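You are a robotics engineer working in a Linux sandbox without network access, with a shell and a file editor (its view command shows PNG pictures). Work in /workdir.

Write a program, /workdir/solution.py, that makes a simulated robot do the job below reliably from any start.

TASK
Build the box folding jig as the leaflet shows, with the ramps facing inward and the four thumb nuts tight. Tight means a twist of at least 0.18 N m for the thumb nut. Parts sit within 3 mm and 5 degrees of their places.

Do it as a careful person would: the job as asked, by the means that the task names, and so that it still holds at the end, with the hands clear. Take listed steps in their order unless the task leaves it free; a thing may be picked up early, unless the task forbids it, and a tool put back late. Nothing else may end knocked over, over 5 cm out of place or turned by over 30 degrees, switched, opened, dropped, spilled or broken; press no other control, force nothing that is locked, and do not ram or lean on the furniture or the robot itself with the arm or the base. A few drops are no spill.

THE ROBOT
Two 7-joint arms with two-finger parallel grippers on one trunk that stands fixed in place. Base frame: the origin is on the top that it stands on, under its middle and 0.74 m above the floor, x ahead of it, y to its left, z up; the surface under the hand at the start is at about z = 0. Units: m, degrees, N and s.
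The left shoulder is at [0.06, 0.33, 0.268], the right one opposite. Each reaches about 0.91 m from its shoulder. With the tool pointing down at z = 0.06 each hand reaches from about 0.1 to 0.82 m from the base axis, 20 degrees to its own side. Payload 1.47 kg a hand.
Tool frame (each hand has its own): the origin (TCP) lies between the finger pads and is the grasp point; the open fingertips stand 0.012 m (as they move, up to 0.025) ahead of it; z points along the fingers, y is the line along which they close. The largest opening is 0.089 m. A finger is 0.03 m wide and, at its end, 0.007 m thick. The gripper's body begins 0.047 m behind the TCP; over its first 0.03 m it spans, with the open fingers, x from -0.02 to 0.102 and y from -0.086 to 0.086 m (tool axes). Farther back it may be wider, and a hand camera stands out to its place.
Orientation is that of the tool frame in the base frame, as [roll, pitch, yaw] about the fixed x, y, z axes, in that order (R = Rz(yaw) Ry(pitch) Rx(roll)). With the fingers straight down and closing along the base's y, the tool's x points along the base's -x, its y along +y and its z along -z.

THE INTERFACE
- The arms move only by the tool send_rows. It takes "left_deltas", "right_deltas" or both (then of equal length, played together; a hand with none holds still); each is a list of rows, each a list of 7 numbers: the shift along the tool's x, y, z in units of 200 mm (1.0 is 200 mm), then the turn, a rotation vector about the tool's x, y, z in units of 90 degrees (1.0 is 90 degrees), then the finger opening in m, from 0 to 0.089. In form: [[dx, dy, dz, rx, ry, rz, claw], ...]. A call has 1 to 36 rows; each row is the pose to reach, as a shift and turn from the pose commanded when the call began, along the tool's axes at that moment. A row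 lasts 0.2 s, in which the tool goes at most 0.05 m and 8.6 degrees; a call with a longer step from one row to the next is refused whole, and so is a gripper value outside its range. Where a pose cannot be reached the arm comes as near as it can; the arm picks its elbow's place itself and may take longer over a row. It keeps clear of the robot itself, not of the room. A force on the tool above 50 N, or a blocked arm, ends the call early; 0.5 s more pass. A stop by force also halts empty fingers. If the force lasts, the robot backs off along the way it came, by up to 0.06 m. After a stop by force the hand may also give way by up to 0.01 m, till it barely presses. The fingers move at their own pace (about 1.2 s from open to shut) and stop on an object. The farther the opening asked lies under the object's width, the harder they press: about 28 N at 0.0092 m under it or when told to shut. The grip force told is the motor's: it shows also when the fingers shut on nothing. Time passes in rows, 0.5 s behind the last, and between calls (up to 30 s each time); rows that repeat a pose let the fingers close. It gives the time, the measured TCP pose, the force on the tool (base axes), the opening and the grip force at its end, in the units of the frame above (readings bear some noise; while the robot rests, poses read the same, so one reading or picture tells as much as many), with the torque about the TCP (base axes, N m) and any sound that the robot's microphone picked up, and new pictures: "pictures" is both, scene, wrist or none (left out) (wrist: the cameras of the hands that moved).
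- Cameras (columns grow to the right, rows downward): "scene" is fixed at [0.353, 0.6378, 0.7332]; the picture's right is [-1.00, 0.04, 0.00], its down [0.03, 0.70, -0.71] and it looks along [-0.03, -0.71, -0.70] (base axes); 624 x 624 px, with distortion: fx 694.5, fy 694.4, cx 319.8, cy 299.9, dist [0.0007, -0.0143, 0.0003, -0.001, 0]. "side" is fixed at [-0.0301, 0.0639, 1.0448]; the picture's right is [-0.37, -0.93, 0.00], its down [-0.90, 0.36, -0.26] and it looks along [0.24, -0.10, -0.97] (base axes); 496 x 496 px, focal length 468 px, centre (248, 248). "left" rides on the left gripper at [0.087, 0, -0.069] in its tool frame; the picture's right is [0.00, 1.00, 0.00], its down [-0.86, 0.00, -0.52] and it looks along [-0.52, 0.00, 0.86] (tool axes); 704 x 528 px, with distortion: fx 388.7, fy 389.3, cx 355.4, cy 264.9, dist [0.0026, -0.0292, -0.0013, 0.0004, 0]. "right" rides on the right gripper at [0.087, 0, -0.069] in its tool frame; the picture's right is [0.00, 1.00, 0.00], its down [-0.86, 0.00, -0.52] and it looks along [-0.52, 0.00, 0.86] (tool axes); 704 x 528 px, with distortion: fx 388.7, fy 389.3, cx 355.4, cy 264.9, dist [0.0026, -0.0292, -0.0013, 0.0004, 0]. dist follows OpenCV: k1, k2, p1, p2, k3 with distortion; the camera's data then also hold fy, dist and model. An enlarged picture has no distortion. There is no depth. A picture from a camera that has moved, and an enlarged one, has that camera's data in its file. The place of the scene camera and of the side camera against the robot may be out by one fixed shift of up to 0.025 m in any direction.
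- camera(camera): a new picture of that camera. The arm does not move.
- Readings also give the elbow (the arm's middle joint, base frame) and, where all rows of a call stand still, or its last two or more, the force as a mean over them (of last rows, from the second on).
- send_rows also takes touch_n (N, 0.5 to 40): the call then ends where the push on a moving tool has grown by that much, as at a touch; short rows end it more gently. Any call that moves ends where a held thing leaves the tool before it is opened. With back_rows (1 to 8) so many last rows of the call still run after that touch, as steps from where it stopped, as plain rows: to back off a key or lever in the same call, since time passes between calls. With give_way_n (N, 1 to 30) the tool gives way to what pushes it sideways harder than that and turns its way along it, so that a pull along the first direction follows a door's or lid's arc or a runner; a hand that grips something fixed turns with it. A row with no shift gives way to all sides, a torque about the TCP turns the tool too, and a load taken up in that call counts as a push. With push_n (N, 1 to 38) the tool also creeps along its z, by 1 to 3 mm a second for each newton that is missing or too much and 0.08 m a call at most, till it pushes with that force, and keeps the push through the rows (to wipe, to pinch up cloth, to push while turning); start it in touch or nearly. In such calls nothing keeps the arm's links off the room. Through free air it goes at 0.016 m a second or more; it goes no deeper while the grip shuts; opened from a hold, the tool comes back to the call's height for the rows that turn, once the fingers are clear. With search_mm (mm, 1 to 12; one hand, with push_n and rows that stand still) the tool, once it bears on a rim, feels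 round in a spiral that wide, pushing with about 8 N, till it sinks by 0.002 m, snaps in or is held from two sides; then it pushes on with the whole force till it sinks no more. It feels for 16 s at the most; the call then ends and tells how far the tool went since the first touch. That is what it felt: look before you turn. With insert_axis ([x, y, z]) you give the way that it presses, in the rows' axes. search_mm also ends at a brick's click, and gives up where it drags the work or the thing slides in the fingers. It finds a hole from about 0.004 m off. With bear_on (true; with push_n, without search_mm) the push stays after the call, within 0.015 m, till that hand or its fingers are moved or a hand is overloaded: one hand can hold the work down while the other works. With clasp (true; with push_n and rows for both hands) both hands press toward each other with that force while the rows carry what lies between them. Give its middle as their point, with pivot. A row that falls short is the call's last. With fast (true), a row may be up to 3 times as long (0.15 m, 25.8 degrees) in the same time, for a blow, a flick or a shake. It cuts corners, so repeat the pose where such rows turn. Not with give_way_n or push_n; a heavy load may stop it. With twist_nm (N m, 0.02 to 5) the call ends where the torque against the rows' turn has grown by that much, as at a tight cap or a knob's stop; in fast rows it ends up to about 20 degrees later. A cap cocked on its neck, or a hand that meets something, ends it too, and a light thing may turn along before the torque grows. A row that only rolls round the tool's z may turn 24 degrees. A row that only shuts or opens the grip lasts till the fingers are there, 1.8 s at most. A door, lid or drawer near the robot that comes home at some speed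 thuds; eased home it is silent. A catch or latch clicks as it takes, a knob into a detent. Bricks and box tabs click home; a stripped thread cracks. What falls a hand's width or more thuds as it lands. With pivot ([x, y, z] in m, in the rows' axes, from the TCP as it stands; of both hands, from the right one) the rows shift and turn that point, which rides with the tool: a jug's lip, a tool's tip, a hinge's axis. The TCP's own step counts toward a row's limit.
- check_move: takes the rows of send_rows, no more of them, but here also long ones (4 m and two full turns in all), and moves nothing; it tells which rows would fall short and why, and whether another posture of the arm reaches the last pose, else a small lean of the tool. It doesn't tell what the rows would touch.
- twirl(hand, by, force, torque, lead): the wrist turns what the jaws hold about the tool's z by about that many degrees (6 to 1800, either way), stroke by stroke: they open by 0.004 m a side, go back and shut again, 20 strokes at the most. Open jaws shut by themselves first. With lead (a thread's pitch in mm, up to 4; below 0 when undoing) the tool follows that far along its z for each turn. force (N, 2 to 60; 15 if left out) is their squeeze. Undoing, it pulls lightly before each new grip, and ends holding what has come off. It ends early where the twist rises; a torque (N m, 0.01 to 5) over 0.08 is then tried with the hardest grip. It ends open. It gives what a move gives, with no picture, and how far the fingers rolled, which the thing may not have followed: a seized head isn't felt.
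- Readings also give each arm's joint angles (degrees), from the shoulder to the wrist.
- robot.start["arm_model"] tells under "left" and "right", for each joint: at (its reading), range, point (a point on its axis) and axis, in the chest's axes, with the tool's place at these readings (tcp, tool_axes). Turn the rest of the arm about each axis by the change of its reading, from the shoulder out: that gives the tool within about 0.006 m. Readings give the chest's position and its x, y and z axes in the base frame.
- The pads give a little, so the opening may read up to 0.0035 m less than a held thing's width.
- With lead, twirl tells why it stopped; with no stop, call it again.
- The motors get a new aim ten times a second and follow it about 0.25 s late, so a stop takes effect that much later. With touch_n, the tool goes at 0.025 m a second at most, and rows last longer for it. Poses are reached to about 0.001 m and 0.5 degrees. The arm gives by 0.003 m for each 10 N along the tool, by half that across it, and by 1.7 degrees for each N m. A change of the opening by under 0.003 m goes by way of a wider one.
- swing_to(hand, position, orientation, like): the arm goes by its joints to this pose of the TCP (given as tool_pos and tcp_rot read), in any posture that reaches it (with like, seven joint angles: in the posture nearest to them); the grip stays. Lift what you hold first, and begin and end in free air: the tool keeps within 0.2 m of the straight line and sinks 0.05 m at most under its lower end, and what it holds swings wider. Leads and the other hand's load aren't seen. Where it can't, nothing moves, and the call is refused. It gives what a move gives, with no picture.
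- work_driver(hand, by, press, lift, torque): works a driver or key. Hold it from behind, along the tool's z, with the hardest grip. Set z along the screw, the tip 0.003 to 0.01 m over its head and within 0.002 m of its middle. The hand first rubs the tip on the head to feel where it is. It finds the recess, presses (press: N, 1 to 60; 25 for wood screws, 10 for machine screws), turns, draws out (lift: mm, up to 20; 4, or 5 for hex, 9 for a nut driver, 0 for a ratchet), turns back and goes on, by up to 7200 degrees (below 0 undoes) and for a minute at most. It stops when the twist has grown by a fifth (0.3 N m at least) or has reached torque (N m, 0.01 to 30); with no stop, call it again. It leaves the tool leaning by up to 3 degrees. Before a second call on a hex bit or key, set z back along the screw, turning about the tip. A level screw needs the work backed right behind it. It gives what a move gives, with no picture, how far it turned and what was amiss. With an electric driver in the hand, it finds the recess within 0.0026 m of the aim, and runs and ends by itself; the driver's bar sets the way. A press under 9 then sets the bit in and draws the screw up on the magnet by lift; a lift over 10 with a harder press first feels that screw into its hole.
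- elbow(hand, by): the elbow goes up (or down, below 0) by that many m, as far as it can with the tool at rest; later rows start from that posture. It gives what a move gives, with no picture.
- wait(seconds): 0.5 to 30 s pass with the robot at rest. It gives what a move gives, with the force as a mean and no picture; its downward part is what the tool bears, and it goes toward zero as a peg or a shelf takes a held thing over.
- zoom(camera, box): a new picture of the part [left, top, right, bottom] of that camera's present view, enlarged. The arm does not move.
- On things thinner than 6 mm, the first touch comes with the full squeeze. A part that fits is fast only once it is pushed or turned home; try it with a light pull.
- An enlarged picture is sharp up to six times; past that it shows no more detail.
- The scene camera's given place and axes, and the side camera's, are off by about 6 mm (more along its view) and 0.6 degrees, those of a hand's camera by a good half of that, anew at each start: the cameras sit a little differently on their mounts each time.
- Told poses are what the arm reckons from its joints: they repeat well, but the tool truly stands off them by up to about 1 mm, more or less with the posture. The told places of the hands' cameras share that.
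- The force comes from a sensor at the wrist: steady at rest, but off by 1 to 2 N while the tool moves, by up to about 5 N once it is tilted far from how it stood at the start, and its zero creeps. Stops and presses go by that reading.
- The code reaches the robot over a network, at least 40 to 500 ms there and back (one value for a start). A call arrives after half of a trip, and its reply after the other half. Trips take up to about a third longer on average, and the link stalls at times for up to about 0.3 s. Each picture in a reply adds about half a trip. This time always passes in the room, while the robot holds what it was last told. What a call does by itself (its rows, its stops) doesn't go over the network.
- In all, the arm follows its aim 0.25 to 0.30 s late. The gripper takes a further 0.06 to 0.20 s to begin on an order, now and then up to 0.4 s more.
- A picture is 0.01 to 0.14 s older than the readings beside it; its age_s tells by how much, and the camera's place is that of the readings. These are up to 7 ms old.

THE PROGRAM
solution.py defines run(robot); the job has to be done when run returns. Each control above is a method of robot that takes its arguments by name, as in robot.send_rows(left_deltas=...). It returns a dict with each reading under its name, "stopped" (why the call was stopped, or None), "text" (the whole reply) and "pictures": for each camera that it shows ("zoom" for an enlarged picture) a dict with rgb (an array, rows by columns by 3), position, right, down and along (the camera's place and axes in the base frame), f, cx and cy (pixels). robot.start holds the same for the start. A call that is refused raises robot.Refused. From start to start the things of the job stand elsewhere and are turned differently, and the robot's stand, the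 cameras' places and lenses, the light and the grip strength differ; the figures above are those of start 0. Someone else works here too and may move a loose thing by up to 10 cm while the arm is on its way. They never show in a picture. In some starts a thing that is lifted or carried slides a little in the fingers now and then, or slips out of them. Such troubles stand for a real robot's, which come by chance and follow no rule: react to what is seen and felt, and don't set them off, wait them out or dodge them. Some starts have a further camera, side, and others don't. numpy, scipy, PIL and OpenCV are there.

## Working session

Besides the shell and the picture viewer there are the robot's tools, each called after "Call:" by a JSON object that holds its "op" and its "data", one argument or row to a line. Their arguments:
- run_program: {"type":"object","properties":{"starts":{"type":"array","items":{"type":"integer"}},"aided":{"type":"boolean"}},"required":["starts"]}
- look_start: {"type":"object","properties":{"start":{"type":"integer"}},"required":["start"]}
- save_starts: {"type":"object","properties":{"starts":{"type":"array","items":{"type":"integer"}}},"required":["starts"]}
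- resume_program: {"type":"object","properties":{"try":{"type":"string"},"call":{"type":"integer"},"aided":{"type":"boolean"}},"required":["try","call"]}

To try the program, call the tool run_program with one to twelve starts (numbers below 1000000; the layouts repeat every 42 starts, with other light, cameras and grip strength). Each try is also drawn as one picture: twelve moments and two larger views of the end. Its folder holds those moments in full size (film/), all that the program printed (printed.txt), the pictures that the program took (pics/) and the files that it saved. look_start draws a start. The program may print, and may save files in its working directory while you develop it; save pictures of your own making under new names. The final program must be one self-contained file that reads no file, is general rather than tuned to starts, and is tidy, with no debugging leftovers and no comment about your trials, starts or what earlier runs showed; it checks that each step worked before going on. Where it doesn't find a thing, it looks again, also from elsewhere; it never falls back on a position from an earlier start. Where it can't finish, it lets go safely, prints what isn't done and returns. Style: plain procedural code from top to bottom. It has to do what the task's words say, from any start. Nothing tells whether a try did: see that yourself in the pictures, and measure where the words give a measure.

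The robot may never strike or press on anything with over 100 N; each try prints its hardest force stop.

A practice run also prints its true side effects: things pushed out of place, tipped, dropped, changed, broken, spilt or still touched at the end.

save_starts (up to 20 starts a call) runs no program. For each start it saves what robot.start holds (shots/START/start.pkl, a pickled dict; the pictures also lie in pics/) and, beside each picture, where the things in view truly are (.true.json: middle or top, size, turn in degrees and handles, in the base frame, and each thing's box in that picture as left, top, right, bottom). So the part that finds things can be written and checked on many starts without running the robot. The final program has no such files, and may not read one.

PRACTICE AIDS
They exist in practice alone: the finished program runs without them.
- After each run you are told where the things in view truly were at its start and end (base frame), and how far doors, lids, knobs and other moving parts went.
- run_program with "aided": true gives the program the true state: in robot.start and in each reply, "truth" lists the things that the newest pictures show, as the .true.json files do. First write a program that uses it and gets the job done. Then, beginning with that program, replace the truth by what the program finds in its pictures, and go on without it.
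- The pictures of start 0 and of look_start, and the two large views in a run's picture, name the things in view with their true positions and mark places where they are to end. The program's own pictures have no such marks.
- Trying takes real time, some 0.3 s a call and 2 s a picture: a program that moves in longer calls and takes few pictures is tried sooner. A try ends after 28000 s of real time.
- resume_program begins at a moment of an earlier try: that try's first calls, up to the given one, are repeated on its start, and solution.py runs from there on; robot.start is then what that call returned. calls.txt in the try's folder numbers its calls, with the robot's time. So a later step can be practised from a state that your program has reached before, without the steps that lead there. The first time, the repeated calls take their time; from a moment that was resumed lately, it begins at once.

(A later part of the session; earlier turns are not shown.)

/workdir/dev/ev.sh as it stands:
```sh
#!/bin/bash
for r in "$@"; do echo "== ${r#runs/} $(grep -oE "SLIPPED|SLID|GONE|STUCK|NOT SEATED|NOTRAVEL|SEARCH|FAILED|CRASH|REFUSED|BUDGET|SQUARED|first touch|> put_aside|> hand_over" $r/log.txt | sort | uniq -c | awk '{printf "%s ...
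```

Call:
{"op": "run_program", "data": {
  "starts": [70,59,53,81,93,127,47,49,60,66,68,78]
}}

```text
start 70: the program ran to its end; ended at 1410 s after 349 calls; force stops 0; side effects: none; picture: runs/027_start70/film.png
truly, at the start (base frame, m): jig base middle [0.348, 0.13, 0.036], turned -90.0 degrees; long fence middle [0.47, 0.385, 0.034], turned -90.0 degrees; short fence middle [0.235, 0.469, 0.03], turned -117.0 degrees; long fence middle [0.245, 0.346, 0.034], turned 14.0 degrees; short fence middle [0.128, 0.235, 0.022], turned 87.0 degrees; corner clamp middle [0.173, -0.183, 0.006], turned 65.0 degrees; corner clamp middle [0.307, -0.279, 0.006], turned 128.0 degrees; corner clamp middle [0.488, -0.279, 0.006], turned 125.0 degrees; corner clamp middle [0.146, -0.09, 0.006], turned -80.0 degrees; thumb nut middle [0.34, -0.175, 0.015], turned 62.0 degrees; thumb nut middle [0.465, -0.197, 0.015], turned 70.0 degrees; thumb nut middle [0.558, -0.251, 0.007], turned 92.0 degrees; thumb nut middle [0.115, 0.034, 0.007], turned -71.0 degrees; jig leaflet middle [0.616, 0.153, 0.133], turned -90.0 degrees; fence board middle [0.368, 0.385, 0.004], turned -90.0 degrees; clamp board middle [0.368, -0.125, 0.004], turned -90.0 degrees
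truly, at the end (base frame, m): jig base middle [0.348, 0.13, 0.036], turned -90.0 degrees; long fence middle [0.27, 0.129, 0.054], turned 90.0 degrees; short fence middle [0.348, 0.227, 0.05], turned 0.0 degrees; long fence middle [0.426, 0.129, 0.054], turned -90.0 degrees; short fence middle [0.348, 0.031, 0.05], turned -180.0 degrees; corner clamp middle [0.282, 0.043, 0.05], turned 180.0 degrees; corner clamp middle [0.281, 0.216, 0.05], turned 90.0 degrees; corner clamp middle [0.414, 0.044, 0.05], turned -90.0 degrees; corner clamp middle [0.414, 0.215, 0.05], turned 0.0 degrees; thumb nut middle [0.267, 0.231, 0.063], turned 91.0 degrees; thumb nut middle [0.429, 0.029, 0.063], turned 99.0 degrees; thumb nut middle [0.429, 0.231, 0.063], turned 119.0 degrees; thumb nut middle [0.267, 0.029, 0.063], turned -164.0 degrees; yellow t-shirt middle [0.3, -0.593, 0.011], its own corners (two of the hem, then the upper outer ends) [[0.328, -0.703, 0.013], [0.252, -0.702, 0.007], [0.234, -0.623, 0.009], [0.363, -0.622, 0.011]], the middle of its top edge [0.305, -0.705, 0.009], 28% lying open; fence board middle [0.368, 0.385, 0.004], turned -90.0 degrees; red t-shirt middle [0.09, -0.593, 0.011], its own corners (two of the hem, then the upper outer ends) [[0.118, -0.703, 0.013], [0.042, -0.702, 0.007], [0.024, -0.623, 0.009], [0.153, -0.622, 0.011]], the middle of its top edge [0.095, -0.705, 0.009], 29% lying open
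The jig is built and its four thumb nuts are tight.

start 59: the program ran to its end; ended at 1139 s after 355 calls; force stops 0; side effects: none; picture: runs/027_start59/film.png
truly, at the start (base frame, m): jig base middle [0.298, -0.22, 0.036], turned -90.0 degrees; long fence middle [0.416, 0.042, 0.034], turned -92.0 degrees; short fence middle [0.348, 0.044, 0.03], turned -92.0 degrees; long fence middle [0.28, 0.047, 0.034], turned -92.0 degrees; short fence middle [0.166, 0.045, 0.029], turned 8.0 degrees; corner clamp middle [0.458, -0.576, 0.014], turned -8.0 degrees; corner clamp middle [0.221, -0.465, 0.014], turned -13.0 degrees; corner clamp middle [0.083, -0.492, 0.006], turned -124.0 degrees; corner clamp middle [0.102, -0.606, 0.006], turned -176.0 degrees; thumb nut middle [0.247, -0.401, 0.015], turned -79.0 degrees; thumb nut middle [0.545, -0.478, 0.007], turned -83.0 degrees; thumb nut middle [0.38, -0.598, 0.007], turned 96.0 degrees; thumb nut middle [0.191, -0.379, 0.012], turned 4.0 degrees; jig leaflet middle [0.573, -0.21, 0.133], turned -92.0 degrees; fence board middle [0.314, 0.046, 0.004], turned -92.0 degrees; red t-shirt middle [0.04, -0.943, 0.011], its own corners (two of the hem, then the upper outer ends) [[0.068, -1.053, 0.013], [-0.008, -1.052, 0.007], [-0.026, -0.973, 0.009], [0.103, -0.972, 0.011]], the middle of its top edge [0.045, -1.055, 0.009], 29% lying open
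truly, at the end (base frame, m): jig base middle [0.298, -0.22, 0.036], turned -90.0 degrees; long fence middle [0.22, -0.22, 0.054], turned 90.0 degrees; short fence middle [0.298, -0.123, 0.05], turned 0.0 degrees; long fence middle [0.376, -0.22, 0.054], turned -90.0 degrees; short fence middle [0.298, -0.319, 0.05], turned -180.0 degrees; corner clamp middle [0.233, -0.307, 0.05], turned -180.0 degrees; corner clamp middle [0.364, -0.307, 0.05], turned -90.0 degrees; corner clamp middle [0.233, -0.134, 0.05], turned 90.0 degrees; corner clamp middle [0.364, -0.134, 0.05], turned 0.0 degrees; thumb nut middle [0.379, -0.119, 0.063], turned 26.0 degrees; thumb nut middle [0.379, -0.321, 0.063], turned -38.0 degrees; thumb nut middle [0.217, -0.12, 0.063], turned -122.0 degrees; thumb nut middle [0.191, -0.379, 0.012], turned 4.0 degrees; clamp board middle [0.318, -0.475, 0.004], turned -90.0 degrees
Not finished: no hand can get hold of a nut. Not in place: 1 x nut. Tight thumb nuts: 3 of 4.

start 53: the program ran to its end; ended at 1511 s after 381 calls; force stops 0; side effects: none; picture: runs/027_start53/film.png
truly, at the start (base frame, m): jig base middle [0.348, -0.27, 0.036], turned -90.0 degrees; long fence middle [0.494, 0.039, 0.033], turned 15.0 degrees; short fence middle [0.151, -0.184, 0.022], turned -110.0 degrees; long fence middle [0.313, 0.078, 0.034], turned -82.0 degrees; short fence middle [0.158, -0.012, 0.026], turned -134.0 degrees; corner clamp middle [0.418, -0.697, 0.006], turned 85.0 degrees; corner clamp middle [0.181, -0.362, 0.006], turned -109.0 degrees; corner clamp middle [0.24, -0.626, 0.012], turned -26.0 degrees; corner clamp middle [0.117, -0.498, 0.006], turned 65.0 degrees; thumb nut middle [0.565, -0.523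, 0.007], turned -126.0 degrees; thumb nut middle [0.3, -0.544, 0.015], turned -133.0 degrees; thumb nut middle [0.391, -0.493, 0.015], turned -11.0 degrees; thumb nut middle [0.577, -0.595, 0.007], turned -106.0 degrees; fence board middle [0.339, -0.009, 0.004], turned -95.0 degrees; jig leaflet middle [0.608, -0.27, 0.133], turned -90.0 degrees; red t-shirt middle [0.09, -0.993, 0.011], its own corners (two of the hem, then the upper outer ends) [[0.118, -1.103, 0.013], [0.043, -1.102, 0.007], [0.024, -1.023, 0.009], [0.154, -1.022, 0.011]], the middle of its top edge [0.095, -1.105, 0.009], 29% lying open
truly, at the end (base frame, m): jig base middle [0.348, -0.27, 0.036], turned -90.0 degrees; long fence middle [0.271, -0.27, 0.054], turned 90.0 degrees; short fence middle [0.349, -0.368, 0.05], turned -180.0 degrees; long fence middle [0.426, -0.27, 0.054], turned -90.0 degrees; short fence middle [0.348, -0.172, 0.05], turned 0.0 degrees; corner clamp middle [0.415, -0.183, 0.05], turned 0.0 degrees; corner clamp middle [0.282, -0.356, 0.05], turned 180.0 degrees; corner clamp middle [0.415, -0.356, 0.05], turned -90.0 degrees; corner clamp middle [0.282, -0.184, 0.05], turned 90.0 degrees; thumb nut middle [0.429, -0.371, 0.063], turned -79.0 degrees; thumb nut middle [0.267, -0.371, 0.063], turned -74.0 degrees; thumb nut middle [0.267, -0.169, 0.063], turned -12.0 degrees; thumb nut middle [0.429, -0.169, 0.063], turned -106.0 degrees; clamp board middle [0.368, -0.525, 0.004], turned -90.0 degrees
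The jig is built and its four thumb nuts are tight.

start 81: the program ran to its end; ended at 1323 s after 365 calls; force stops 0; side effects: none; picture: runs/027_start81/film.png
truly, at the start (base frame, m): jig base middle [0.348, -0.17, 0.036], turned -90.0 degrees; long fence middle [0.501, 0.207, 0.015], turned -2.0 degrees; short fence middle [0.521, 0.099, 0.029], turned -146.0 degrees; long fence middle [0.39, 0.155, 0.034], turned 92.0 degrees; short fence middle [0.224, 0.122, 0.03], turned -167.0 degrees; corner clamp middle [0.262, -0.356, 0.014], turned -53.0 degrees; corner clamp middle [0.611, -0.472, 0.006], turned 116.0 degrees; corner clamp middle [0.402, -0.386, 0.014], turned -101.0 degrees; corner clamp middle [0.36, -0.566, 0.006], turned -6.0 degrees; thumb nut middle [0.397, -0.456, 0.015], turned -150.0 degrees; thumb nut middle [0.153, -0.328, 0.007], turned -99.0 degrees; thumb nut middle [0.195, -0.184, 0.007], turned -10.0 degrees; thumb nut middle [0.233, -0.5, 0.015], turned 69.0 degrees; jig leaflet middle [0.619, -0.194, 0.133], turned -88.0 degrees; fence board middle [0.368, 0.085, 0.004], turned -90.0 degrees; clamp board middle [0.368, -0.425, 0.004], turned -90.0 degrees
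truly, at the end (base frame, m): jig base middle [0.348, -0.169, 0.036], turned -90.0 degrees; long fence middle [0.426, -0.17, 0.054], turned -90.0 degrees; short fence middle [0.347, -0.268, 0.05], turned -180.0 degrees; long fence middle [0.269, -0.17, 0.054], turned 90.0 degrees; short fence middle [0.349, -0.071, 0.05], turned 0.0 degrees; corner clamp middle [0.282, -0.082, 0.05], turned 90.0 degrees; corner clamp middle [0.414, -0.083, 0.05], turned 0.0 degrees; corner clamp middle [0.413, -0.256, 0.05], turned -90.0 degrees; corner clamp middle [0.281, -0.255, 0.05], turned 180.0 degrees; thumb nut middle [0.428, -0.271, 0.063], turned -150.0 degrees; thumb nut middle [0.266, -0.27, 0.063], turned -88.0 degrees; thumb nut middle [0.267, -0.068, 0.063], turned 0.0 degrees; thumb nut middle [0.429, -0.069, 0.063], turned 129.0 degrees; clamp board middle [0.368, -0.425, 0.004], turned -90.0 degrees
The jig is built and its four thumb nuts are tight.

start 93: the program ran to its end; ended at 1426 s after 356 calls; force stops 0; side effects: none; picture: runs/027_start93/film.png
truly, at the start (base frame, m): jig base middle [0.312, 0.031, 0.036], turned -164.0 degrees; long fence middle [0.454, 0.297, 0.034], turned -92.0 degrees; short fence middle [0.386, 0.3, 0.03], turned -92.0 degrees; long fence middle [0.318, 0.302, 0.034], turned -92.0 degrees; short fence middle [0.19, 0.298, 0.028], turned 46.0 degrees; corner clamp middle [0.51, -0.236, 0.014], turned -23.0 degrees; corner clamp middle [0.435, -0.389, 0.006], turned 154.0 degrees; corner clamp middle [0.338, -0.178, 0.014], turned 177.0 degrees; corner clamp middle [0.344, -0.265, 0.014], turned -163.0 degrees; thumb nut middle [0.435, -0.208, 0.015], turned 57.0 degrees; thumb nut middle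 [0.463, -0.156, 0.015], turned -87.0 degrees; thumb nut middle [0.266, -0.322, 0.011], turned -150.0 degrees; thumb nut middle [0.127, -0.175, 0.007], turned -94.0 degrees; jig leaflet middle [0.612, 0.029, 0.133], turned -89.0 degrees; clamp board middle [0.368, -0.225, 0.004], turned -90.0 degrees; fence board middle [0.352, 0.301, 0.004], turned -92.0 degrees
truly, at the end (base frame, m): jig base middle [0.311, 0.032, 0.036], turned -164.0 degrees; long fence middle [0.29, 0.106, 0.054], turned 16.0 degrees; short fence middle [0.406, 0.059, 0.05], turned -74.0 degrees; long fence middle [0.333, -0.043, 0.054], turned -164.0 degrees; short fence middle [0.217, 0.005, 0.05], turned 106.0 degrees; corner clamp middle [0.21, 0.072, 0.05], turned 106.0 degrees; corner clamp middle [0.247, -0.055, 0.05], turned -164.0 degrees; corner clamp middle [0.376, 0.12, 0.05], turned 16.0 degrees; corner clamp middle [0.413, -0.007, 0.05], turned -74.0 degrees; thumb nut middle [0.192, 0.082, 0.063], turned 15.0 degrees; thumb nut middle [0.431, -0.018, 0.063], turned -86.0 degrees; thumb nut middle [0.386, 0.138, 0.063], turned -26.0 degrees; thumb nut middle [0.237, -0.074, 0.063], turned -93.0 degrees; yellow t-shirt middle [0.3, -0.693, 0.011], its own corners (two of the hem, then the upper outer ends) [[0.328, -0.803, 0.013], [0.253, -0.802, 0.007], [0.234, -0.723, 0.009], [0.364, -0.722, 0.011]], the middle of its top edge [0.305, -0.804, 0.009], 28% lying open; fence board middle [0.352, 0.301, 0.004], turned -92.0 degrees; red t-shirt middle [0.09, -0.693, 0.011], its own corners (two of the hem, then the upper outer ends) [[0.118, -0.803, 0.013], [0.043, -0.802, 0.007], [0.024, -0.723, 0.009], [0.154, -0.722, 0.011]], the middle of its top edge [0.095, -0.805, 0.009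], 29% lying open
The jig is built and its four thumb nuts are tight.

start 127: the program ran to its end; ended at 1381 s after 395 calls; force stops 0; side effects: none; picture: runs/027_start127/film.png
truly, at the start (base frame, m): jig base middle [0.348, 0.13, 0.036], turned -90.0 degrees; long fence middle [0.526, 0.401, 0.033], turned -153.0 degrees; short fence middle [0.402, 0.385, 0.03], turned -90.0 degrees; long fence middle [0.334, 0.385, 0.034], turned -90.0 degrees; short fence middle [0.137, 0.117, 0.022], turned 102.0 degrees; corner clamp middle [0.579, -0.161, 0.006], turned -133.0 degrees; corner clamp middle [0.188, -0.266, 0.006], turned -60.0 degrees; corner clamp middle [0.136, -0.158, 0.006], turned 53.0 degrees; corner clamp middle [0.439, -0.301, 0.006], turned -107.0 degrees; thumb nut middle [0.308, -0.291, 0.007], turned 4.0 degrees; thumb nut middle [0.259, -0.179, 0.015], turned 78.0 degrees; thumb nut middle [0.369, -0.061, 0.015], turned 128.0 degrees; thumb nut middle [0.166, -0.033, 0.007], turned 7.0 degrees; clamp board middle [0.368, -0.125, 0.004], turned -90.0 degrees; jig leaflet middle [0.619, 0.121, 0.133], turned -89.0 degrees; fence board middle [0.368, 0.385, 0.004], turned -90.0 degrees
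truly, at the end (base frame, m): jig base middle [0.347, 0.13, 0.036], turned -90.0 degrees; long fence middle [0.269, 0.13, 0.054], turned 90.0 degrees; short fence middle [0.348, 0.032, 0.05], turned 180.0 degrees; long fence middle [0.426, 0.13, 0.054], turned -90.0 degrees; short fence middle [0.347, 0.228, 0.05], turned 0.0 degrees; corner clamp middle [0.281, 0.216, 0.05], turned 90.0 degrees; corner clamp middle [0.413, 0.217, 0.05], turned 0.0 degrees; corner clamp middle [0.281, 0.044, 0.05], turned 180.0 degrees; corner clamp middle [0.414, 0.044, 0.05], turned -90.0 degrees; thumb nut middle [0.266, 0.231, 0.063], turned 70.0 degrees; thumb nut middle [0.428, 0.231, 0.063], turned 123.0 degrees; thumb nut middle [0.428, 0.029, 0.063], turned 121.0 degrees; thumb nut middle [0.266, 0.029, 0.063], turned 3.0 degrees; yellow t-shirt middle [0.3, -0.593, 0.011], its own corners (two of the hem, then the upper outer ends) [[0.328, -0.703, 0.013], [0.252, -0.702, 0.007], [0.234, -0.623, 0.009], [0.363, -0.622, 0.011]], the middle of its top edge [0.305, -0.705, 0.009], 28% lying open; fence board middle [0.368, 0.385, 0.004], turned -90.0 degrees; red t-shirt middle [0.09, -0.593, 0.011], its own corners (two of the hem, then the upper outer ends) [[0.118, -0.703, 0.013], [0.042, -0.702, 0.007], [0.024, -0.623, 0.009], [0.153, -0.622, 0.011]], the middle of its top edge [0.095, -0.705, 0.009], 29% lying open
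The jig is built and its four thumb nuts are tight.

start 47: the program ran to its end; ended at 1427 s after 414 calls; force stops 0; side effects: none; picture: runs/027_start47/film.png
truly, at the start (base frame, m): jig base middle [0.348, 0.03, 0.036], turned -90.0 degrees; long fence middle [0.524, 0.341, 0.032], turned -132.0 degrees; short fence middle [0.402, 0.285, 0.03], turned -90.0 degrees; long fence middle [0.334, 0.285, 0.034], turned -90.0 degrees; short fence middle [0.257, 0.306, 0.03], turned -100.0 degrees; corner clamp middle [0.428, -0.27, 0.014], turned -124.0 degrees; corner clamp middle [0.113, -0.07, 0.006], turned -53.0 degrees; corner clamp middle [0.639, -0.327, 0.006], turned 160.0 degrees; corner clamp middle [0.347, -0.148, 0.014], turned 101.0 degrees; thumb nut middle [0.588, -0.242, 0.007], turned 33.0 degrees; thumb nut middle [0.281, -0.245, 0.015], turned -98.0 degrees; thumb nut middle [0.159, -0.236, 0.007], turned -70.0 degrees; thumb nut middle [0.279, -0.35, 0.007], turned 10.0 degrees; clamp board middle [0.368, -0.225, 0.004], turned -90.0 degrees; jig leaflet middle [0.616, 0.024, 0.133], turned -88.0 degrees; fence board middle [0.368, 0.285, 0.004], turned -90.0 degrees
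truly, at the end (base frame, m): jig base middle [0.347, 0.03, 0.036], turned -90.0 degrees; long fence middle [0.269, 0.029, 0.054], turned 90.0 degrees; short fence middle [0.347, -0.069, 0.05], turned 180.0 degrees; long fence middle [0.426, 0.029, 0.054], turned -90.0 degrees; short fence middle [0.348, 0.128, 0.05], turned 0.0 degrees; corner clamp middle [0.414, -0.056, 0.05], turned -91.0 degrees; corner clamp middle [0.414, 0.115, 0.05], turned 0.0 degrees; corner clamp middle [0.282, 0.116, 0.05], turned 90.0 degrees; corner clamp middle [0.281, -0.057, 0.05], turned 179.0 degrees; thumb nut middle [0.428, -0.072, 0.063], turned 18.0 degrees; thumb nut middle [0.266, -0.071, 0.063], turned -115.0 degrees; thumb nut middle [0.267, 0.131, 0.063], turned -133.0 degrees; thumb nut middle [0.429, 0.13, 0.063], turned 87.0 degrees; yellow t-shirt middle [0.3, -0.693, 0.011], its own corners (two of the hem, then the upper outer ends) [[0.328, -0.803, 0.013], [0.253, -0.802, 0.007], [0.234, -0.723, 0.009], [0.364, -0.722, 0.011]], the middle of its top edge [0.305, -0.804, 0.009], 28% lying open; fence board middle [0.368, 0.285, 0.004], turned -90.0 degrees; red t-shirt middle [0.09, -0.693, 0.011], its own corners (two of the hem, then the upper outer ends) [[0.118, -0.803, 0.013], [0.043, -0.802, 0.007], [0.024, -0.723, 0.009], [0.154, -0.722, 0.011]], the middle of its top edge [0.095, -0.805, 0.009], 29% lying open
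The jig is built and its four thumb nuts are tight.

start 49: the program ran to its end; ended at 462 s after 222 calls; force stops 0; side effects: none; picture: runs/027_start49/film.png
truly, at the start (base frame, m): jig base middle [0.348, 0.13, 0.036], turned -90.0 degrees; long fence middle [0.47, 0.385, 0.034], turned -90.0 degrees; short fence middle [0.359, 0.336, 0.03], turned 63.0 degrees; long fence middle [0.24, 0.434, 0.034], turned 174.0 degrees; short fence middle [0.138, 0.138, 0.022], turned -9.0 degrees; corner clamp middle [0.507, -0.139, 0.014], turned -21.0 degrees; corner clamp middle [0.391, -0.096, 0.014], turned 167.0 degrees; corner clamp middle [0.162, -0.204, 0.006], turned -25.0 degrees; corner clamp middle [0.155, -0.108, 0.006], turned -46.0 degrees; thumb nut middle [0.401, -0.31, 0.007], turned -9.0 degrees; thumb nut middle [0.509, -0.242, 0.007], turned 21.0 degrees; thumb nut middle [0.266, -0.128, 0.015], turned -171.0 degrees; thumb nut middle [0.419, -0.251, 0.007], turned -28.0 degrees; clamp board middle [0.368, -0.125, 0.004], turned -90.0 degrees; jig leaflet middle [0.635, 0.123, 0.133], turned -90.0 degrees; fence board middle [0.368, 0.385, 0.004], turned -90.0 degrees
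truly, at the end (base frame, m): jig base middle [0.348, 0.13, 0.036], turned -90.0 degrees; long fence middle [0.426, 0.13, 0.054], turned -90.0 degrees; short fence middle [0.348, 0.228, 0.05], turned 0.0 degrees; long fence middle [0.27, 0.13, 0.054], turned 90.0 degrees; short fence middle [0.348, 0.032, 0.05], turned -180.0 degrees; corner clamp middle [0.414, 0.044, 0.05], turned -90.0 degrees; corner clamp middle [0.282, 0.044, 0.05], turned 179.0 degrees; corner clamp middle [0.075, -0.242, 0.006], turned -20.0 degrees; corner clamp middle [0.414, 0.216, 0.05], turned 0.0 degrees; thumb nut middle [0.401, -0.31, 0.007], turned -9.0 degrees; thumb nut middle [0.509, -0.242, 0.007], turned 21.0 degrees; thumb nut middle [0.266, -0.128, 0.015], turned -171.0 degrees; thumb nut middle [0.419, -0.251, 0.007], turned -28.0 degrees; yellow t-shirt middle [0.3, -0.593, 0.011], its own corners (two of the hem, then the upper outer ends) [[0.328, -0.703, 0.013], [0.253, -0.702, 0.007], [0.234, -0.623, 0.009], [0.364, -0.622, 0.011]], the middle of its top edge [0.305, -0.704, 0.009], 28% lying open; fence board middle [0.368, 0.385, 0.004], turned -90.0 degrees; red t-shirt middle [0.09, -0.593, 0.011], its own corners (two of the hem, then the upper outer ends) [[0.118, -0.703, 0.013], [0.043, -0.702, 0.007], [0.024, -0.623, 0.009], [0.154, -0.622, 0.011]], the middle of its top edge [0.095, -0.705, 0.009], 29% lying open
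Not finished: no hand can get hold of a clamp. Not in place: 1 x clamp, 4 x nut. Tight thumb nuts: 0 of 4.

start 60: the program ran to its end; ended at 1471 s after 423 calls; force stops 0; side effects: none; picture: runs/027_start60/film.png
truly, at the start (base frame, m): jig base middle [0.367, -0.029, 0.036], turned 0.0 degrees; long fence middle [0.535, 0.25, 0.032], turned 26.0 degrees; short fence middle [0.402, 0.185, 0.03], turned -90.0 degrees; long fence middle [0.334, 0.185, 0.034], turned -90.0 degrees; short fence middle [0.084, 0.168, 0.022], turned 14.0 degrees; corner clamp middle [0.286, -0.215, 0.011], turned -94.0 degrees; corner clamp middle [0.458, -0.251, 0.014], turned 72.0 degrees; corner clamp middle [0.211, -0.346, 0.011], turned -169.0 degrees; corner clamp middle [0.511, -0.442, 0.011], turned 139.0 degrees; thumb nut middle [0.29, -0.459, 0.007], turned 8.0 degrees; thumb nut middle [0.286, -0.329, 0.015], turned 136.0 degrees; thumb nut middle [0.388, -0.237, 0.015], turned -122.0 degrees; thumb nut middle [0.551, -0.337, 0.007], turned -169.0 degrees; clamp board middle [0.368, -0.325, 0.004], turned -90.0 degrees; jig leaflet middle [0.617, -0.082, 0.133], turned -88.0 degrees; fence board middle [0.368, 0.185, 0.004], turned -90.0 degrees
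truly, at the end (base frame, m): jig base middle [0.366, -0.029, 0.036], turned 0.0 degrees; long fence middle [0.367, 0.049, 0.054], turned 0.0 degrees; short fence middle [0.464, -0.029, 0.05], turned -90.0 degrees; long fence middle [0.367, -0.108, 0.054], turned 180.0 degrees; short fence middle [0.268, -0.03, 0.05], turned 90.0 degrees; corner clamp middle [0.453, 0.037, 0.05], turned 0.0 degrees; corner clamp middle [0.281, 0.036, 0.05], turned 90.0 degrees; corner clamp middle [0.28, -0.095, 0.05], turned -180.0 degrees; corner clamp middle [0.453, -0.095, 0.05], turned -90.0 degrees; thumb nut middle [0.265, -0.11, 0.063], turned 68.0 degrees; thumb nut middle [0.467, 0.052, 0.063], turned -136.0 degrees; thumb nut middle [0.265, 0.052, 0.063], turned -23.0 degrees; thumb nut middle [0.467, -0.11, 0.063], turned -155.0 degrees; clamp board middle [0.368, -0.325, 0.004], turned -90.0 degrees
The jig is built and its four thumb nuts are tight.

start 66: the program ran to its end; ended at 1362 s after 379 calls; force stops 0; side effects: none; picture: runs/027_start66/film.png
truly, at the start (base frame, m): jig base middle [0.348, 0.13, 0.036], turned -90.0 degrees; long fence middle [0.429, 0.435, 0.034], turned 19.0 degrees; short fence middle [0.173, 0.432, 0.027], turned -127.0 degrees; long fence middle [0.304, 0.402, 0.034], turned -88.0 degrees; short fence middle [0.126, 0.161, 0.022], turned -156.0 degrees; corner clamp middle [0.317, -0.303, 0.006], turned -77.0 degrees; corner clamp middle [0.417, -0.264, 0.006], turned -19.0 degrees; corner clamp middle [0.363, -0.168, 0.014], turned 98.0 degrees; corner clamp middle [0.118, -0.066, 0.006], turned -48.0 degrees; thumb nut middle [0.469, -0.055, 0.015], turned 136.0 degrees; thumb nut middle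 [0.617, -0.129, 0.007], turned -78.0 degrees; thumb nut middle [0.612, -0.248, 0.007], turned 121.0 degrees; thumb nut middle [0.377, -0.049, 0.015], turned -32.0 degrees; jig leaflet middle [0.621, 0.149, 0.133], turned -92.0 degrees; clamp board middle [0.368, -0.125, 0.004], turned -90.0 degrees; fence board middle [0.338, 0.403, 0.004], turned -88.0 degrees
truly, at the end (base frame, m): jig base middle [0.346, 0.13, 0.036], turned -91.0 degrees; long fence middle [0.425, 0.128, 0.054], turned -91.0 degrees; short fence middle [0.347, 0.228, 0.05], turned 0.0 degrees; long fence middle [0.268, 0.13, 0.054], turned 89.0 degrees; short fence middle [0.345, 0.031, 0.05], turned 179.0 degrees; corner clamp middle [0.412, 0.043, 0.05], turned -91.0 degrees; corner clamp middle [0.282, 0.217, 0.05], turned 89.0 degrees; corner clamp middle [0.28, 0.045, 0.05], turned 179.0 degrees; corner clamp middle [0.414, 0.215, 0.05], turned 0.0 degrees; thumb nut middle [0.426, 0.028, 0.063], turned 135.0 degrees; thumb nut middle [0.428, 0.23, 0.063], turned -18.0 degrees; thumb nut middle [0.264, 0.03, 0.063], turned 136.0 degrees; thumb nut middle [0.266, 0.232, 0.063], turned 28.0 degrees; yellow t-shirt middle [0.3, -0.593, 0.011], its own corners (two of the hem, then the upper outer ends) [[0.328, -0.703, 0.013], [0.252, -0.702, 0.007], [0.234, -0.623, 0.009], [0.363, -0.622, 0.011]], the middle of its top edge [0.305, -0.705, 0.009], 28% lying open; fence board middle [0.338, 0.403, 0.004], turned -88.0 degrees; red t-shirt middle [0.09, -0.593, 0.011], its own corners (two of the hem, then the upper outer ends) [[0.118, -0.703, 0.013], [0.042, -0.702, 0.007], [0.024, -0.623, 0.009], [0.153, -0.622, 0.011]], the middle of its top edge [0.095, -0.705, 0.009], 29% lying open
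The jig is built and its four thumb nuts are tight.

start 68: the program ran to its end; ended at 1306 s after 349 calls; force stops 0; side effects: none; picture: runs/027_start68/film.png
truly, at the start (base frame, m): jig base middle [0.348, -0.07, 0.036], turned -90.0 degrees; long fence middle [0.456, 0.184, 0.034], turned -94.0 degrees; short fence middle [0.388, 0.188, 0.03], turned -94.0 degrees; long fence middle [0.321, 0.193, 0.034], turned -94.0 degrees; short fence middle [0.087, 0.156, 0.022], turned 38.0 degrees; corner clamp middle [0.432, -0.499, 0.006], turned -8.0 degrees; corner clamp middle [0.491, -0.336, 0.014], turned -45.0 degrees; corner clamp middle [0.384, -0.245, 0.014], turned -101.0 degrees; corner clamp middle [0.237, -0.258, 0.014], turned 64.0 degrees; thumb nut middle [0.466, -0.236, 0.015], turned -114.0 degrees; thumb nut middle [0.511, -0.415, 0.012], turned -87.0 degrees; thumb nut middle [0.572, -0.42, 0.007], turned 35.0 degrees; thumb nut middle [0.306, -0.274, 0.015], turned 27.0 degrees; jig leaflet middle [0.626, -0.054, 0.133], turned -88.0 degrees; clamp board middle [0.368, -0.325, 0.004], turned -90.0 degrees; fence board middle [0.355, 0.19, 0.004], turned -94.0 degrees
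truly, at the end (base frame, m): jig base middle [0.348, -0.07, 0.036], turned -90.0 degrees; long fence middle [0.426, -0.07, 0.054], turned -90.0 degrees; short fence middle [0.349, -0.168, 0.05], turned -180.0 degrees; long fence middle [0.27, -0.071, 0.054], turned 90.0 degrees; short fence middle [0.349, 0.028, 0.05], turned 0.0 degrees; corner clamp middle [0.414, 0.016, 0.05], turned 0.0 degrees; corner clamp middle [0.283, -0.156, 0.05], turned 179.0 degrees; corner clamp middle [0.414, -0.156, 0.05], turned -90.0 degrees; corner clamp middle [0.281, 0.016, 0.05], turned 90.0 degrees; thumb nut middle [0.267, -0.171, 0.063], turned -130.0 degrees; thumb nut middle [0.267, 0.031, 0.063], turned -162.0 degrees; thumb nut middle [0.429, 0.031, 0.063], turned 31.0 degrees; thumb nut middle [0.429, -0.171, 0.063], turned 25.0 degrees; clamp board middle [0.368, -0.325, 0.004], turned -90.0 degrees
The jig is built and its four thumb nuts are tight.

start 78: the program ran to its end; ended at 1345 s after 348 calls; force stops 0; side effects: none; picture: runs/027_start78/film.png
truly, at the start (base frame, m): jig base middle [0.348, 0.13, 0.036], turned -90.0 degrees; long fence middle [0.486, 0.473, 0.034], turned 11.0 degrees; short fence middle [0.409, 0.338, 0.03], turned 87.0 degrees; long fence middle [0.197, 0.38, 0.031], turned 124.0 degrees; short fence middle [0.146, 0.172, 0.022], turned 75.0 degrees; corner clamp middle [0.438, -0.202, 0.014], turned 173.0 degrees; corner clamp middle [0.42, -0.08, 0.014], turned 55.0 degrees; corner clamp middle [0.637, -0.171, 0.006], turned -176.0 degrees; corner clamp middle [0.261, -0.06, 0.014], turned 47.0 degrees; thumb nut middle [0.115, -0.157, 0.007], turned 115.0 degrees; thumb nut middle [0.442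, -0.304, 0.007], turned -141.0 degrees; thumb nut middle [0.173, -0.138, 0.007], turned -95.0 degrees; thumb nut middle [0.34, -0.162, 0.015], turned 3.0 degrees; clamp board middle [0.368, -0.125, 0.004], turned -90.0 degrees; fence board middle [0.368, 0.385, 0.004], turned -90.0 degrees; jig leaflet middle [0.624, 0.136, 0.133], turned -91.0 degrees
truly, at the end (base frame, m): jig base middle [0.348, 0.13, 0.036], turned -90.0 degrees; long fence middle [0.426, 0.13, 0.054], turned -90.0 degrees; short fence middle [0.348, 0.228, 0.05], turned 0.0 degrees; long fence middle [0.269, 0.131, 0.054], turned 90.0 degrees; short fence middle [0.347, 0.033, 0.05], turned 180.0 degrees; corner clamp middle [0.414, 0.216, 0.05], turned 0.0 degrees; corner clamp middle [0.282, 0.217, 0.05], turned 90.0 degrees; corner clamp middle [0.282, 0.044, 0.05], turned 180.0 degrees; corner clamp middle [0.414, 0.044, 0.05], turned -90.0 degrees; thumb nut middle [0.267, 0.231, 0.063], turned 72.0 degrees; thumb nut middle [0.428, 0.029, 0.063], turned -95.0 degrees; thumb nut middle [0.266, 0.029, 0.063], turned -111.0 degrees; thumb nut middle [0.429, 0.231, 0.063], turned 34.0 degrees; yellow t-shirt middle [0.3, -0.593, 0.011], its own corners (two of the hem, then the upper outer ends) [[0.328, -0.703, 0.013], [0.253, -0.702, 0.007], [0.234, -0.623, 0.009], [0.364, -0.622, 0.011]], the middle of its top edge [0.305, -0.704, 0.009], 28% lying open; fence board middle [0.368, 0.385, 0.004], turned -90.0 degrees; red t-shirt middle [0.09, -0.593, 0.011], its own corners (two of the hem, then the upper outer ends) [[0.118, -0.703, 0.013], [0.043, -0.702, 0.007], [0.024, -0.623, 0.009], [0.154, -0.622, 0.011]], the middle of its top edge [0.095, -0.705, 0.009], 29% lying open
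The jig is built and its four thumb nuts are tight.
```

```bash
cd /workdir && dev/ev.sh runs/027_* && tail -n 45 runs/027_start59/log.txt | cut -c1-230 && echo ---- && grep -n "GONE\|> pick_up\|look_again\|SEARCH\|FAILED" runs/027_start49/log.txt | tail -20 | cut -c1-200
```

```text
== 027_start127 >put_aside:1 FAILED:1 GONE:1 REFUSED:1 SLID:3  END 1590
== 027_start47 >hand_over:1 >put_aside:2 FAILED:1 GONE:1 NOTRAVEL:2 SEARCH:2 SLID:2 SLIPPED:2 firsttouch:1  END 1673
== 027_start49 >put_aside:1 FAILED:1 GONE:1 NOTRAVEL:1 REFUSED:1 SEARCH:2 SLID:2  END 636
== 027_start53 >put_aside:1 REFUSED:2 SLID:2  END 1744
== 027_start59 FAILED:2 GONE:1 REFUSED:3 SEARCH:2 SLID:2  END 1442
== 027_start60 >hand_over:1 >put_aside:3 FAILED:1 GONE:1 SEARCH:2 SLID:2 SLIPPED:2 firsttouch:2  END 1726
== 027_start66 >put_aside:1 FAILED:1 GONE:1 REFUSED:1 firsttouch:1  END 1625
== 027_start68  END 1512
== 027_start70 FAILED:1 GONE:1  END 1609
== 027_start78  END 1493
== 027_start81 >hand_over:1 >put_aside:1 FAILED:1 GONE:1 REFUSED:1 firsttouch:1  END 1601
== 027_start93 >put_aside:1  END 1658
#328 camera right [1.0/1203]
  < fit base s0.74 [ 0.1  0.   0.4 -0. ]
  < locate nu seat q0.85 [0.7 0.3 1.3 0.6 0.5 0. ]
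> tighten nu[ 217.2 -119.6   71.4] y90 t0 seat0
#329 send_ r t=915.4 [216.8, -121.6, 162.1] [179.9, -1.0, 90.0] F [-0.7, 0.5, 0.6] Tz -0.01 w 42.4   [1205]
#330 swing r t=916.8 [216.9, -119.8, 156.6] [179.8, 0.1, 59.8] F [-0.5, 0.2, 1.0] Tz 0.0 w 42.4 q [52, -38, 1, 162, 1, 56, -7] off 1  [1206]
#331 camera right [0.9/1207]
  < fit base s0.79 [-1.1 -0.3  0.1  0.2]
  < locate cl seat q0.60 [ 1.3 -1.   0.  -0.   0.  -0.3]
#332 send_ r t=921.0 [216.9, -121.1, 86.1] [179.8, 0.1, 60.0] F [-0.5, 0.3, 0.5] Tz 0.0 w 42.4   [1209]
#333 twirl r t=963.3 [216.3, -120.2, 83.6] [-179.5, -0.3, -119.9] F [-0.6, 0.5, 1.0] Tz 0.0 w 44.1  !['fingers rolled: 720.0', 'strokes: 5'] [1250]
#334 send_ r t=964.8 [217.1, -120.7, 86.3] [180.0, 0.1, -119.7] F [-0.7, 0.5, 1.1] Tz -0.01 w 42.0   [1252]
#335 twirl r t=1015.6 [216.2, -120.2, 82.8] [-179.3, 0.1, -119.6] F [-0.7, 0.8, 0.7] Tz -0.01 w 44.1  !['fingers rolled: 720.0', 'strokes: 5'] [1309]
#336 send_ r t=1017.1 [217.1, -120.2, 86.3] [179.8, 0.2, -120.0] F [-0.4, 0.6, 0.9] Tz 0.0 w 42.0   [1311]
#337 twirl r t=1067.3 [216.6, -120.1, 83.9] [-179.9, 0.7, -120.1] F [-0.3, 0.9, 0.8] Tz 0.0 w 44.3  !['fingers rolled: 720.0', 'strokes: 5'] [1362]
#338 send_ r t=1068.8 [217.7, -120.8, 85.8] [179.9, 0.0, -119.6] F [-0.5, 0.9, 0.9] Tz -0.01 w 41.6   [1363]
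#339 twirl r t=1089.8 [216.3, -119.8, 85.8] [179.8, 0.3, 43.6] F [-0.3, 0.5, 0.7] Tz 0.0 w 44.3  !['fingers rolled: 11.0', 'strokes: 2', 'stopped: the twist at the wrist rose to the torque asked for'] [1383]
#340 send_ r t=1091.4 [216.0, -119.8, 155.8] [179.8, 0.4, 43.5] F [-0.4, 0.6, 1.0] Tz 0.0 w 41.6   [1384]
#341 camera right [1.1/1386]
  < fit base s0.80 [ 0.8  0.5  0.4 -0.2]
  < locate nu seat q0.82 [ 0.4 -0.2  1.1  0.5  0.6  0. ]
  < locate cl seat q0.48 [ 0.4 -0.8  0.1 -0.   0.  -0.1]
> pick_up nu[ 190.9 -377.6   12. ] y-0 t9 right cost 13.2 grip 3.0
#342 send_ r t=1101.5 [216.0, -119.7, 155.8] [179.8, 0.4, 43.6] F [-0.1, 0.6, 0.7] Tz 0.0 w 45.6   [1399]
#343 swing r t=1103.3 [353.9, -330.5, 369.0] [-180.0, -0.3, -22.2] F [-0.5, 0.5, 0.7] Tz 0.0 w 45.6 q [0, -35, 0, 125, 0, 90, 22] off 0  [1400]
#344 swing r t=1104.9 [205.3, -381.2, 105.0] [169.7, 27.8, -94.9] F [-0.2, 0.7, 1.0] Tz 0.0 w 45.6 q [-39, -34, -3, 169, 14, 71, 44] off 0  [1401]
#345 camera right [1.0/1402]
  < locate nu loose q0.49 [ -1.2   4.   15.  157.8  -2.4  14.3]
  < look_again nu[ 191.1 -376.9   14.9] y-1 t152
  < pick_up FAILED
> search SEARCH ('nut', 3)
#346 swing r t=1111.8 [191.2, -377.1, 278.8] [-179.9, -23.1, -135.2] F [-0.5, 1.1, 0.6] Tz 0.05 w 45.6 q [-3, -58, 7, 151, -11, 103, 134] off 0  [1410]
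#347 send_ r t=1113.3 [191.4, -377.1, 278.7] [-180.0, -23.1, -135.2] F [-0.4, 0.8, 0.5] Tz 0.04 w 88.8   [1411]
#348 camera right [0.9/1412]
#349 swing r t=1116.8 [248.8, -434.9, 266.6] [-179.9, -6.0, -45.1] F [0.0, 0.5, 1.0] Tz -0.01 w 88.8 q [-28, -61, 0, 156, -2, 80, 18] off 0  [1414]
#350 camera right [1.1/1415]
  < locate nu loose q0.66 [ -0.3   4.2  19.8 148.3  -0.9  -3.6]
> search SEARCH ('nut', 3)
#351 swing r t=1122.3 [190.6, -376.0, 278.8] [179.9, -23.0, -134.9] F [-0.5, 0.8, 0.3] Tz 0.04 w 88.8 q [-3, -58, 7, 151, -11, 103, 134] off 0  [1421]
#352 camera right [1.0/1422]
#353 swing r t=1125.8 [249.7, -432.7, 266.2] [-179.9, -6.1, -44.1] F [0.0, 0.5, 0.8] Tz 0.0 w 88.8 q [-27, -62, 0, 156, -2, 80, 18] off 0  [1424]
#354 camera right [0.9/1425]
  < locate nu loose q0.83 [ -0.9  -6.    7.7 -40.1  -0.6   0.1]
#355 swing r t=1138.9 [285.1, -519.2, 368.6] [179.8, -0.1, -57.6] F [0.1, 0.9, 0.7] Tz 0.0 w 88.8 q [-39, -35, -1, 125, 0, 90, 18] off 1  [1442]
END 1442
----
71:> pick_up lo[468.3 384.5  34. ] y-90 t0 left cost 0.7 grip 0.0
76:  < look_again lo[468.6 384.2  34. ] y-90 t0
113:> pick_up sh[357.7 335.3  30. ] y63 t0 left cost 1.5 grip 0.0
118:  < look_again sh[357.8 335.4  30. ] y63 t0
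145:> pick_up sh[136.5 136.9  22. ] y-9 t0 right cost 2.7 grip 0.0
152:  < look_again sh[136.4 136.9  22. ] y-10 t0
191:> pick_up cl[389.6 -96.6  14. ] y167 t0 left cost 0.8 grip 0.0
196:  < look_again cl[389.9 -96.7  14. ] y167 t0
221:> pick_up cl[ 153.5 -108.9    6. ] y-46 t0 left cost 0.9 grip 0.0
226:  < look_again cl[ 154.  -109.1    6. ] y-46 t0
252:> pick_up cl[ 160.8 -204.8    6. ] y-25 t0 right cost 9.4 grip 0.0
259:  < look_again cl[ 160.8 -204.5    6. ] y-25 t0
268:  < look_again GONE
269:  < pick_up FAILED
270:> pick_up cl[ 505.6 -139.8   14.3] y-21 t14 left cost 28.9 grip 3.0
276:  < look_again cl[ 505.9 -139.9   14. ] y-21 t14
294:> pick_up cl[ 400.7 -120.7   13.9] y-45 t0 left cost 1.5 grip 0.0
299:  < look_again cl[ 399.7 -120.8   14. ] y-45 t0
324:> search SEARCH ('clamp', 3)
334:> search SEARCH ('clamp', 3)
```

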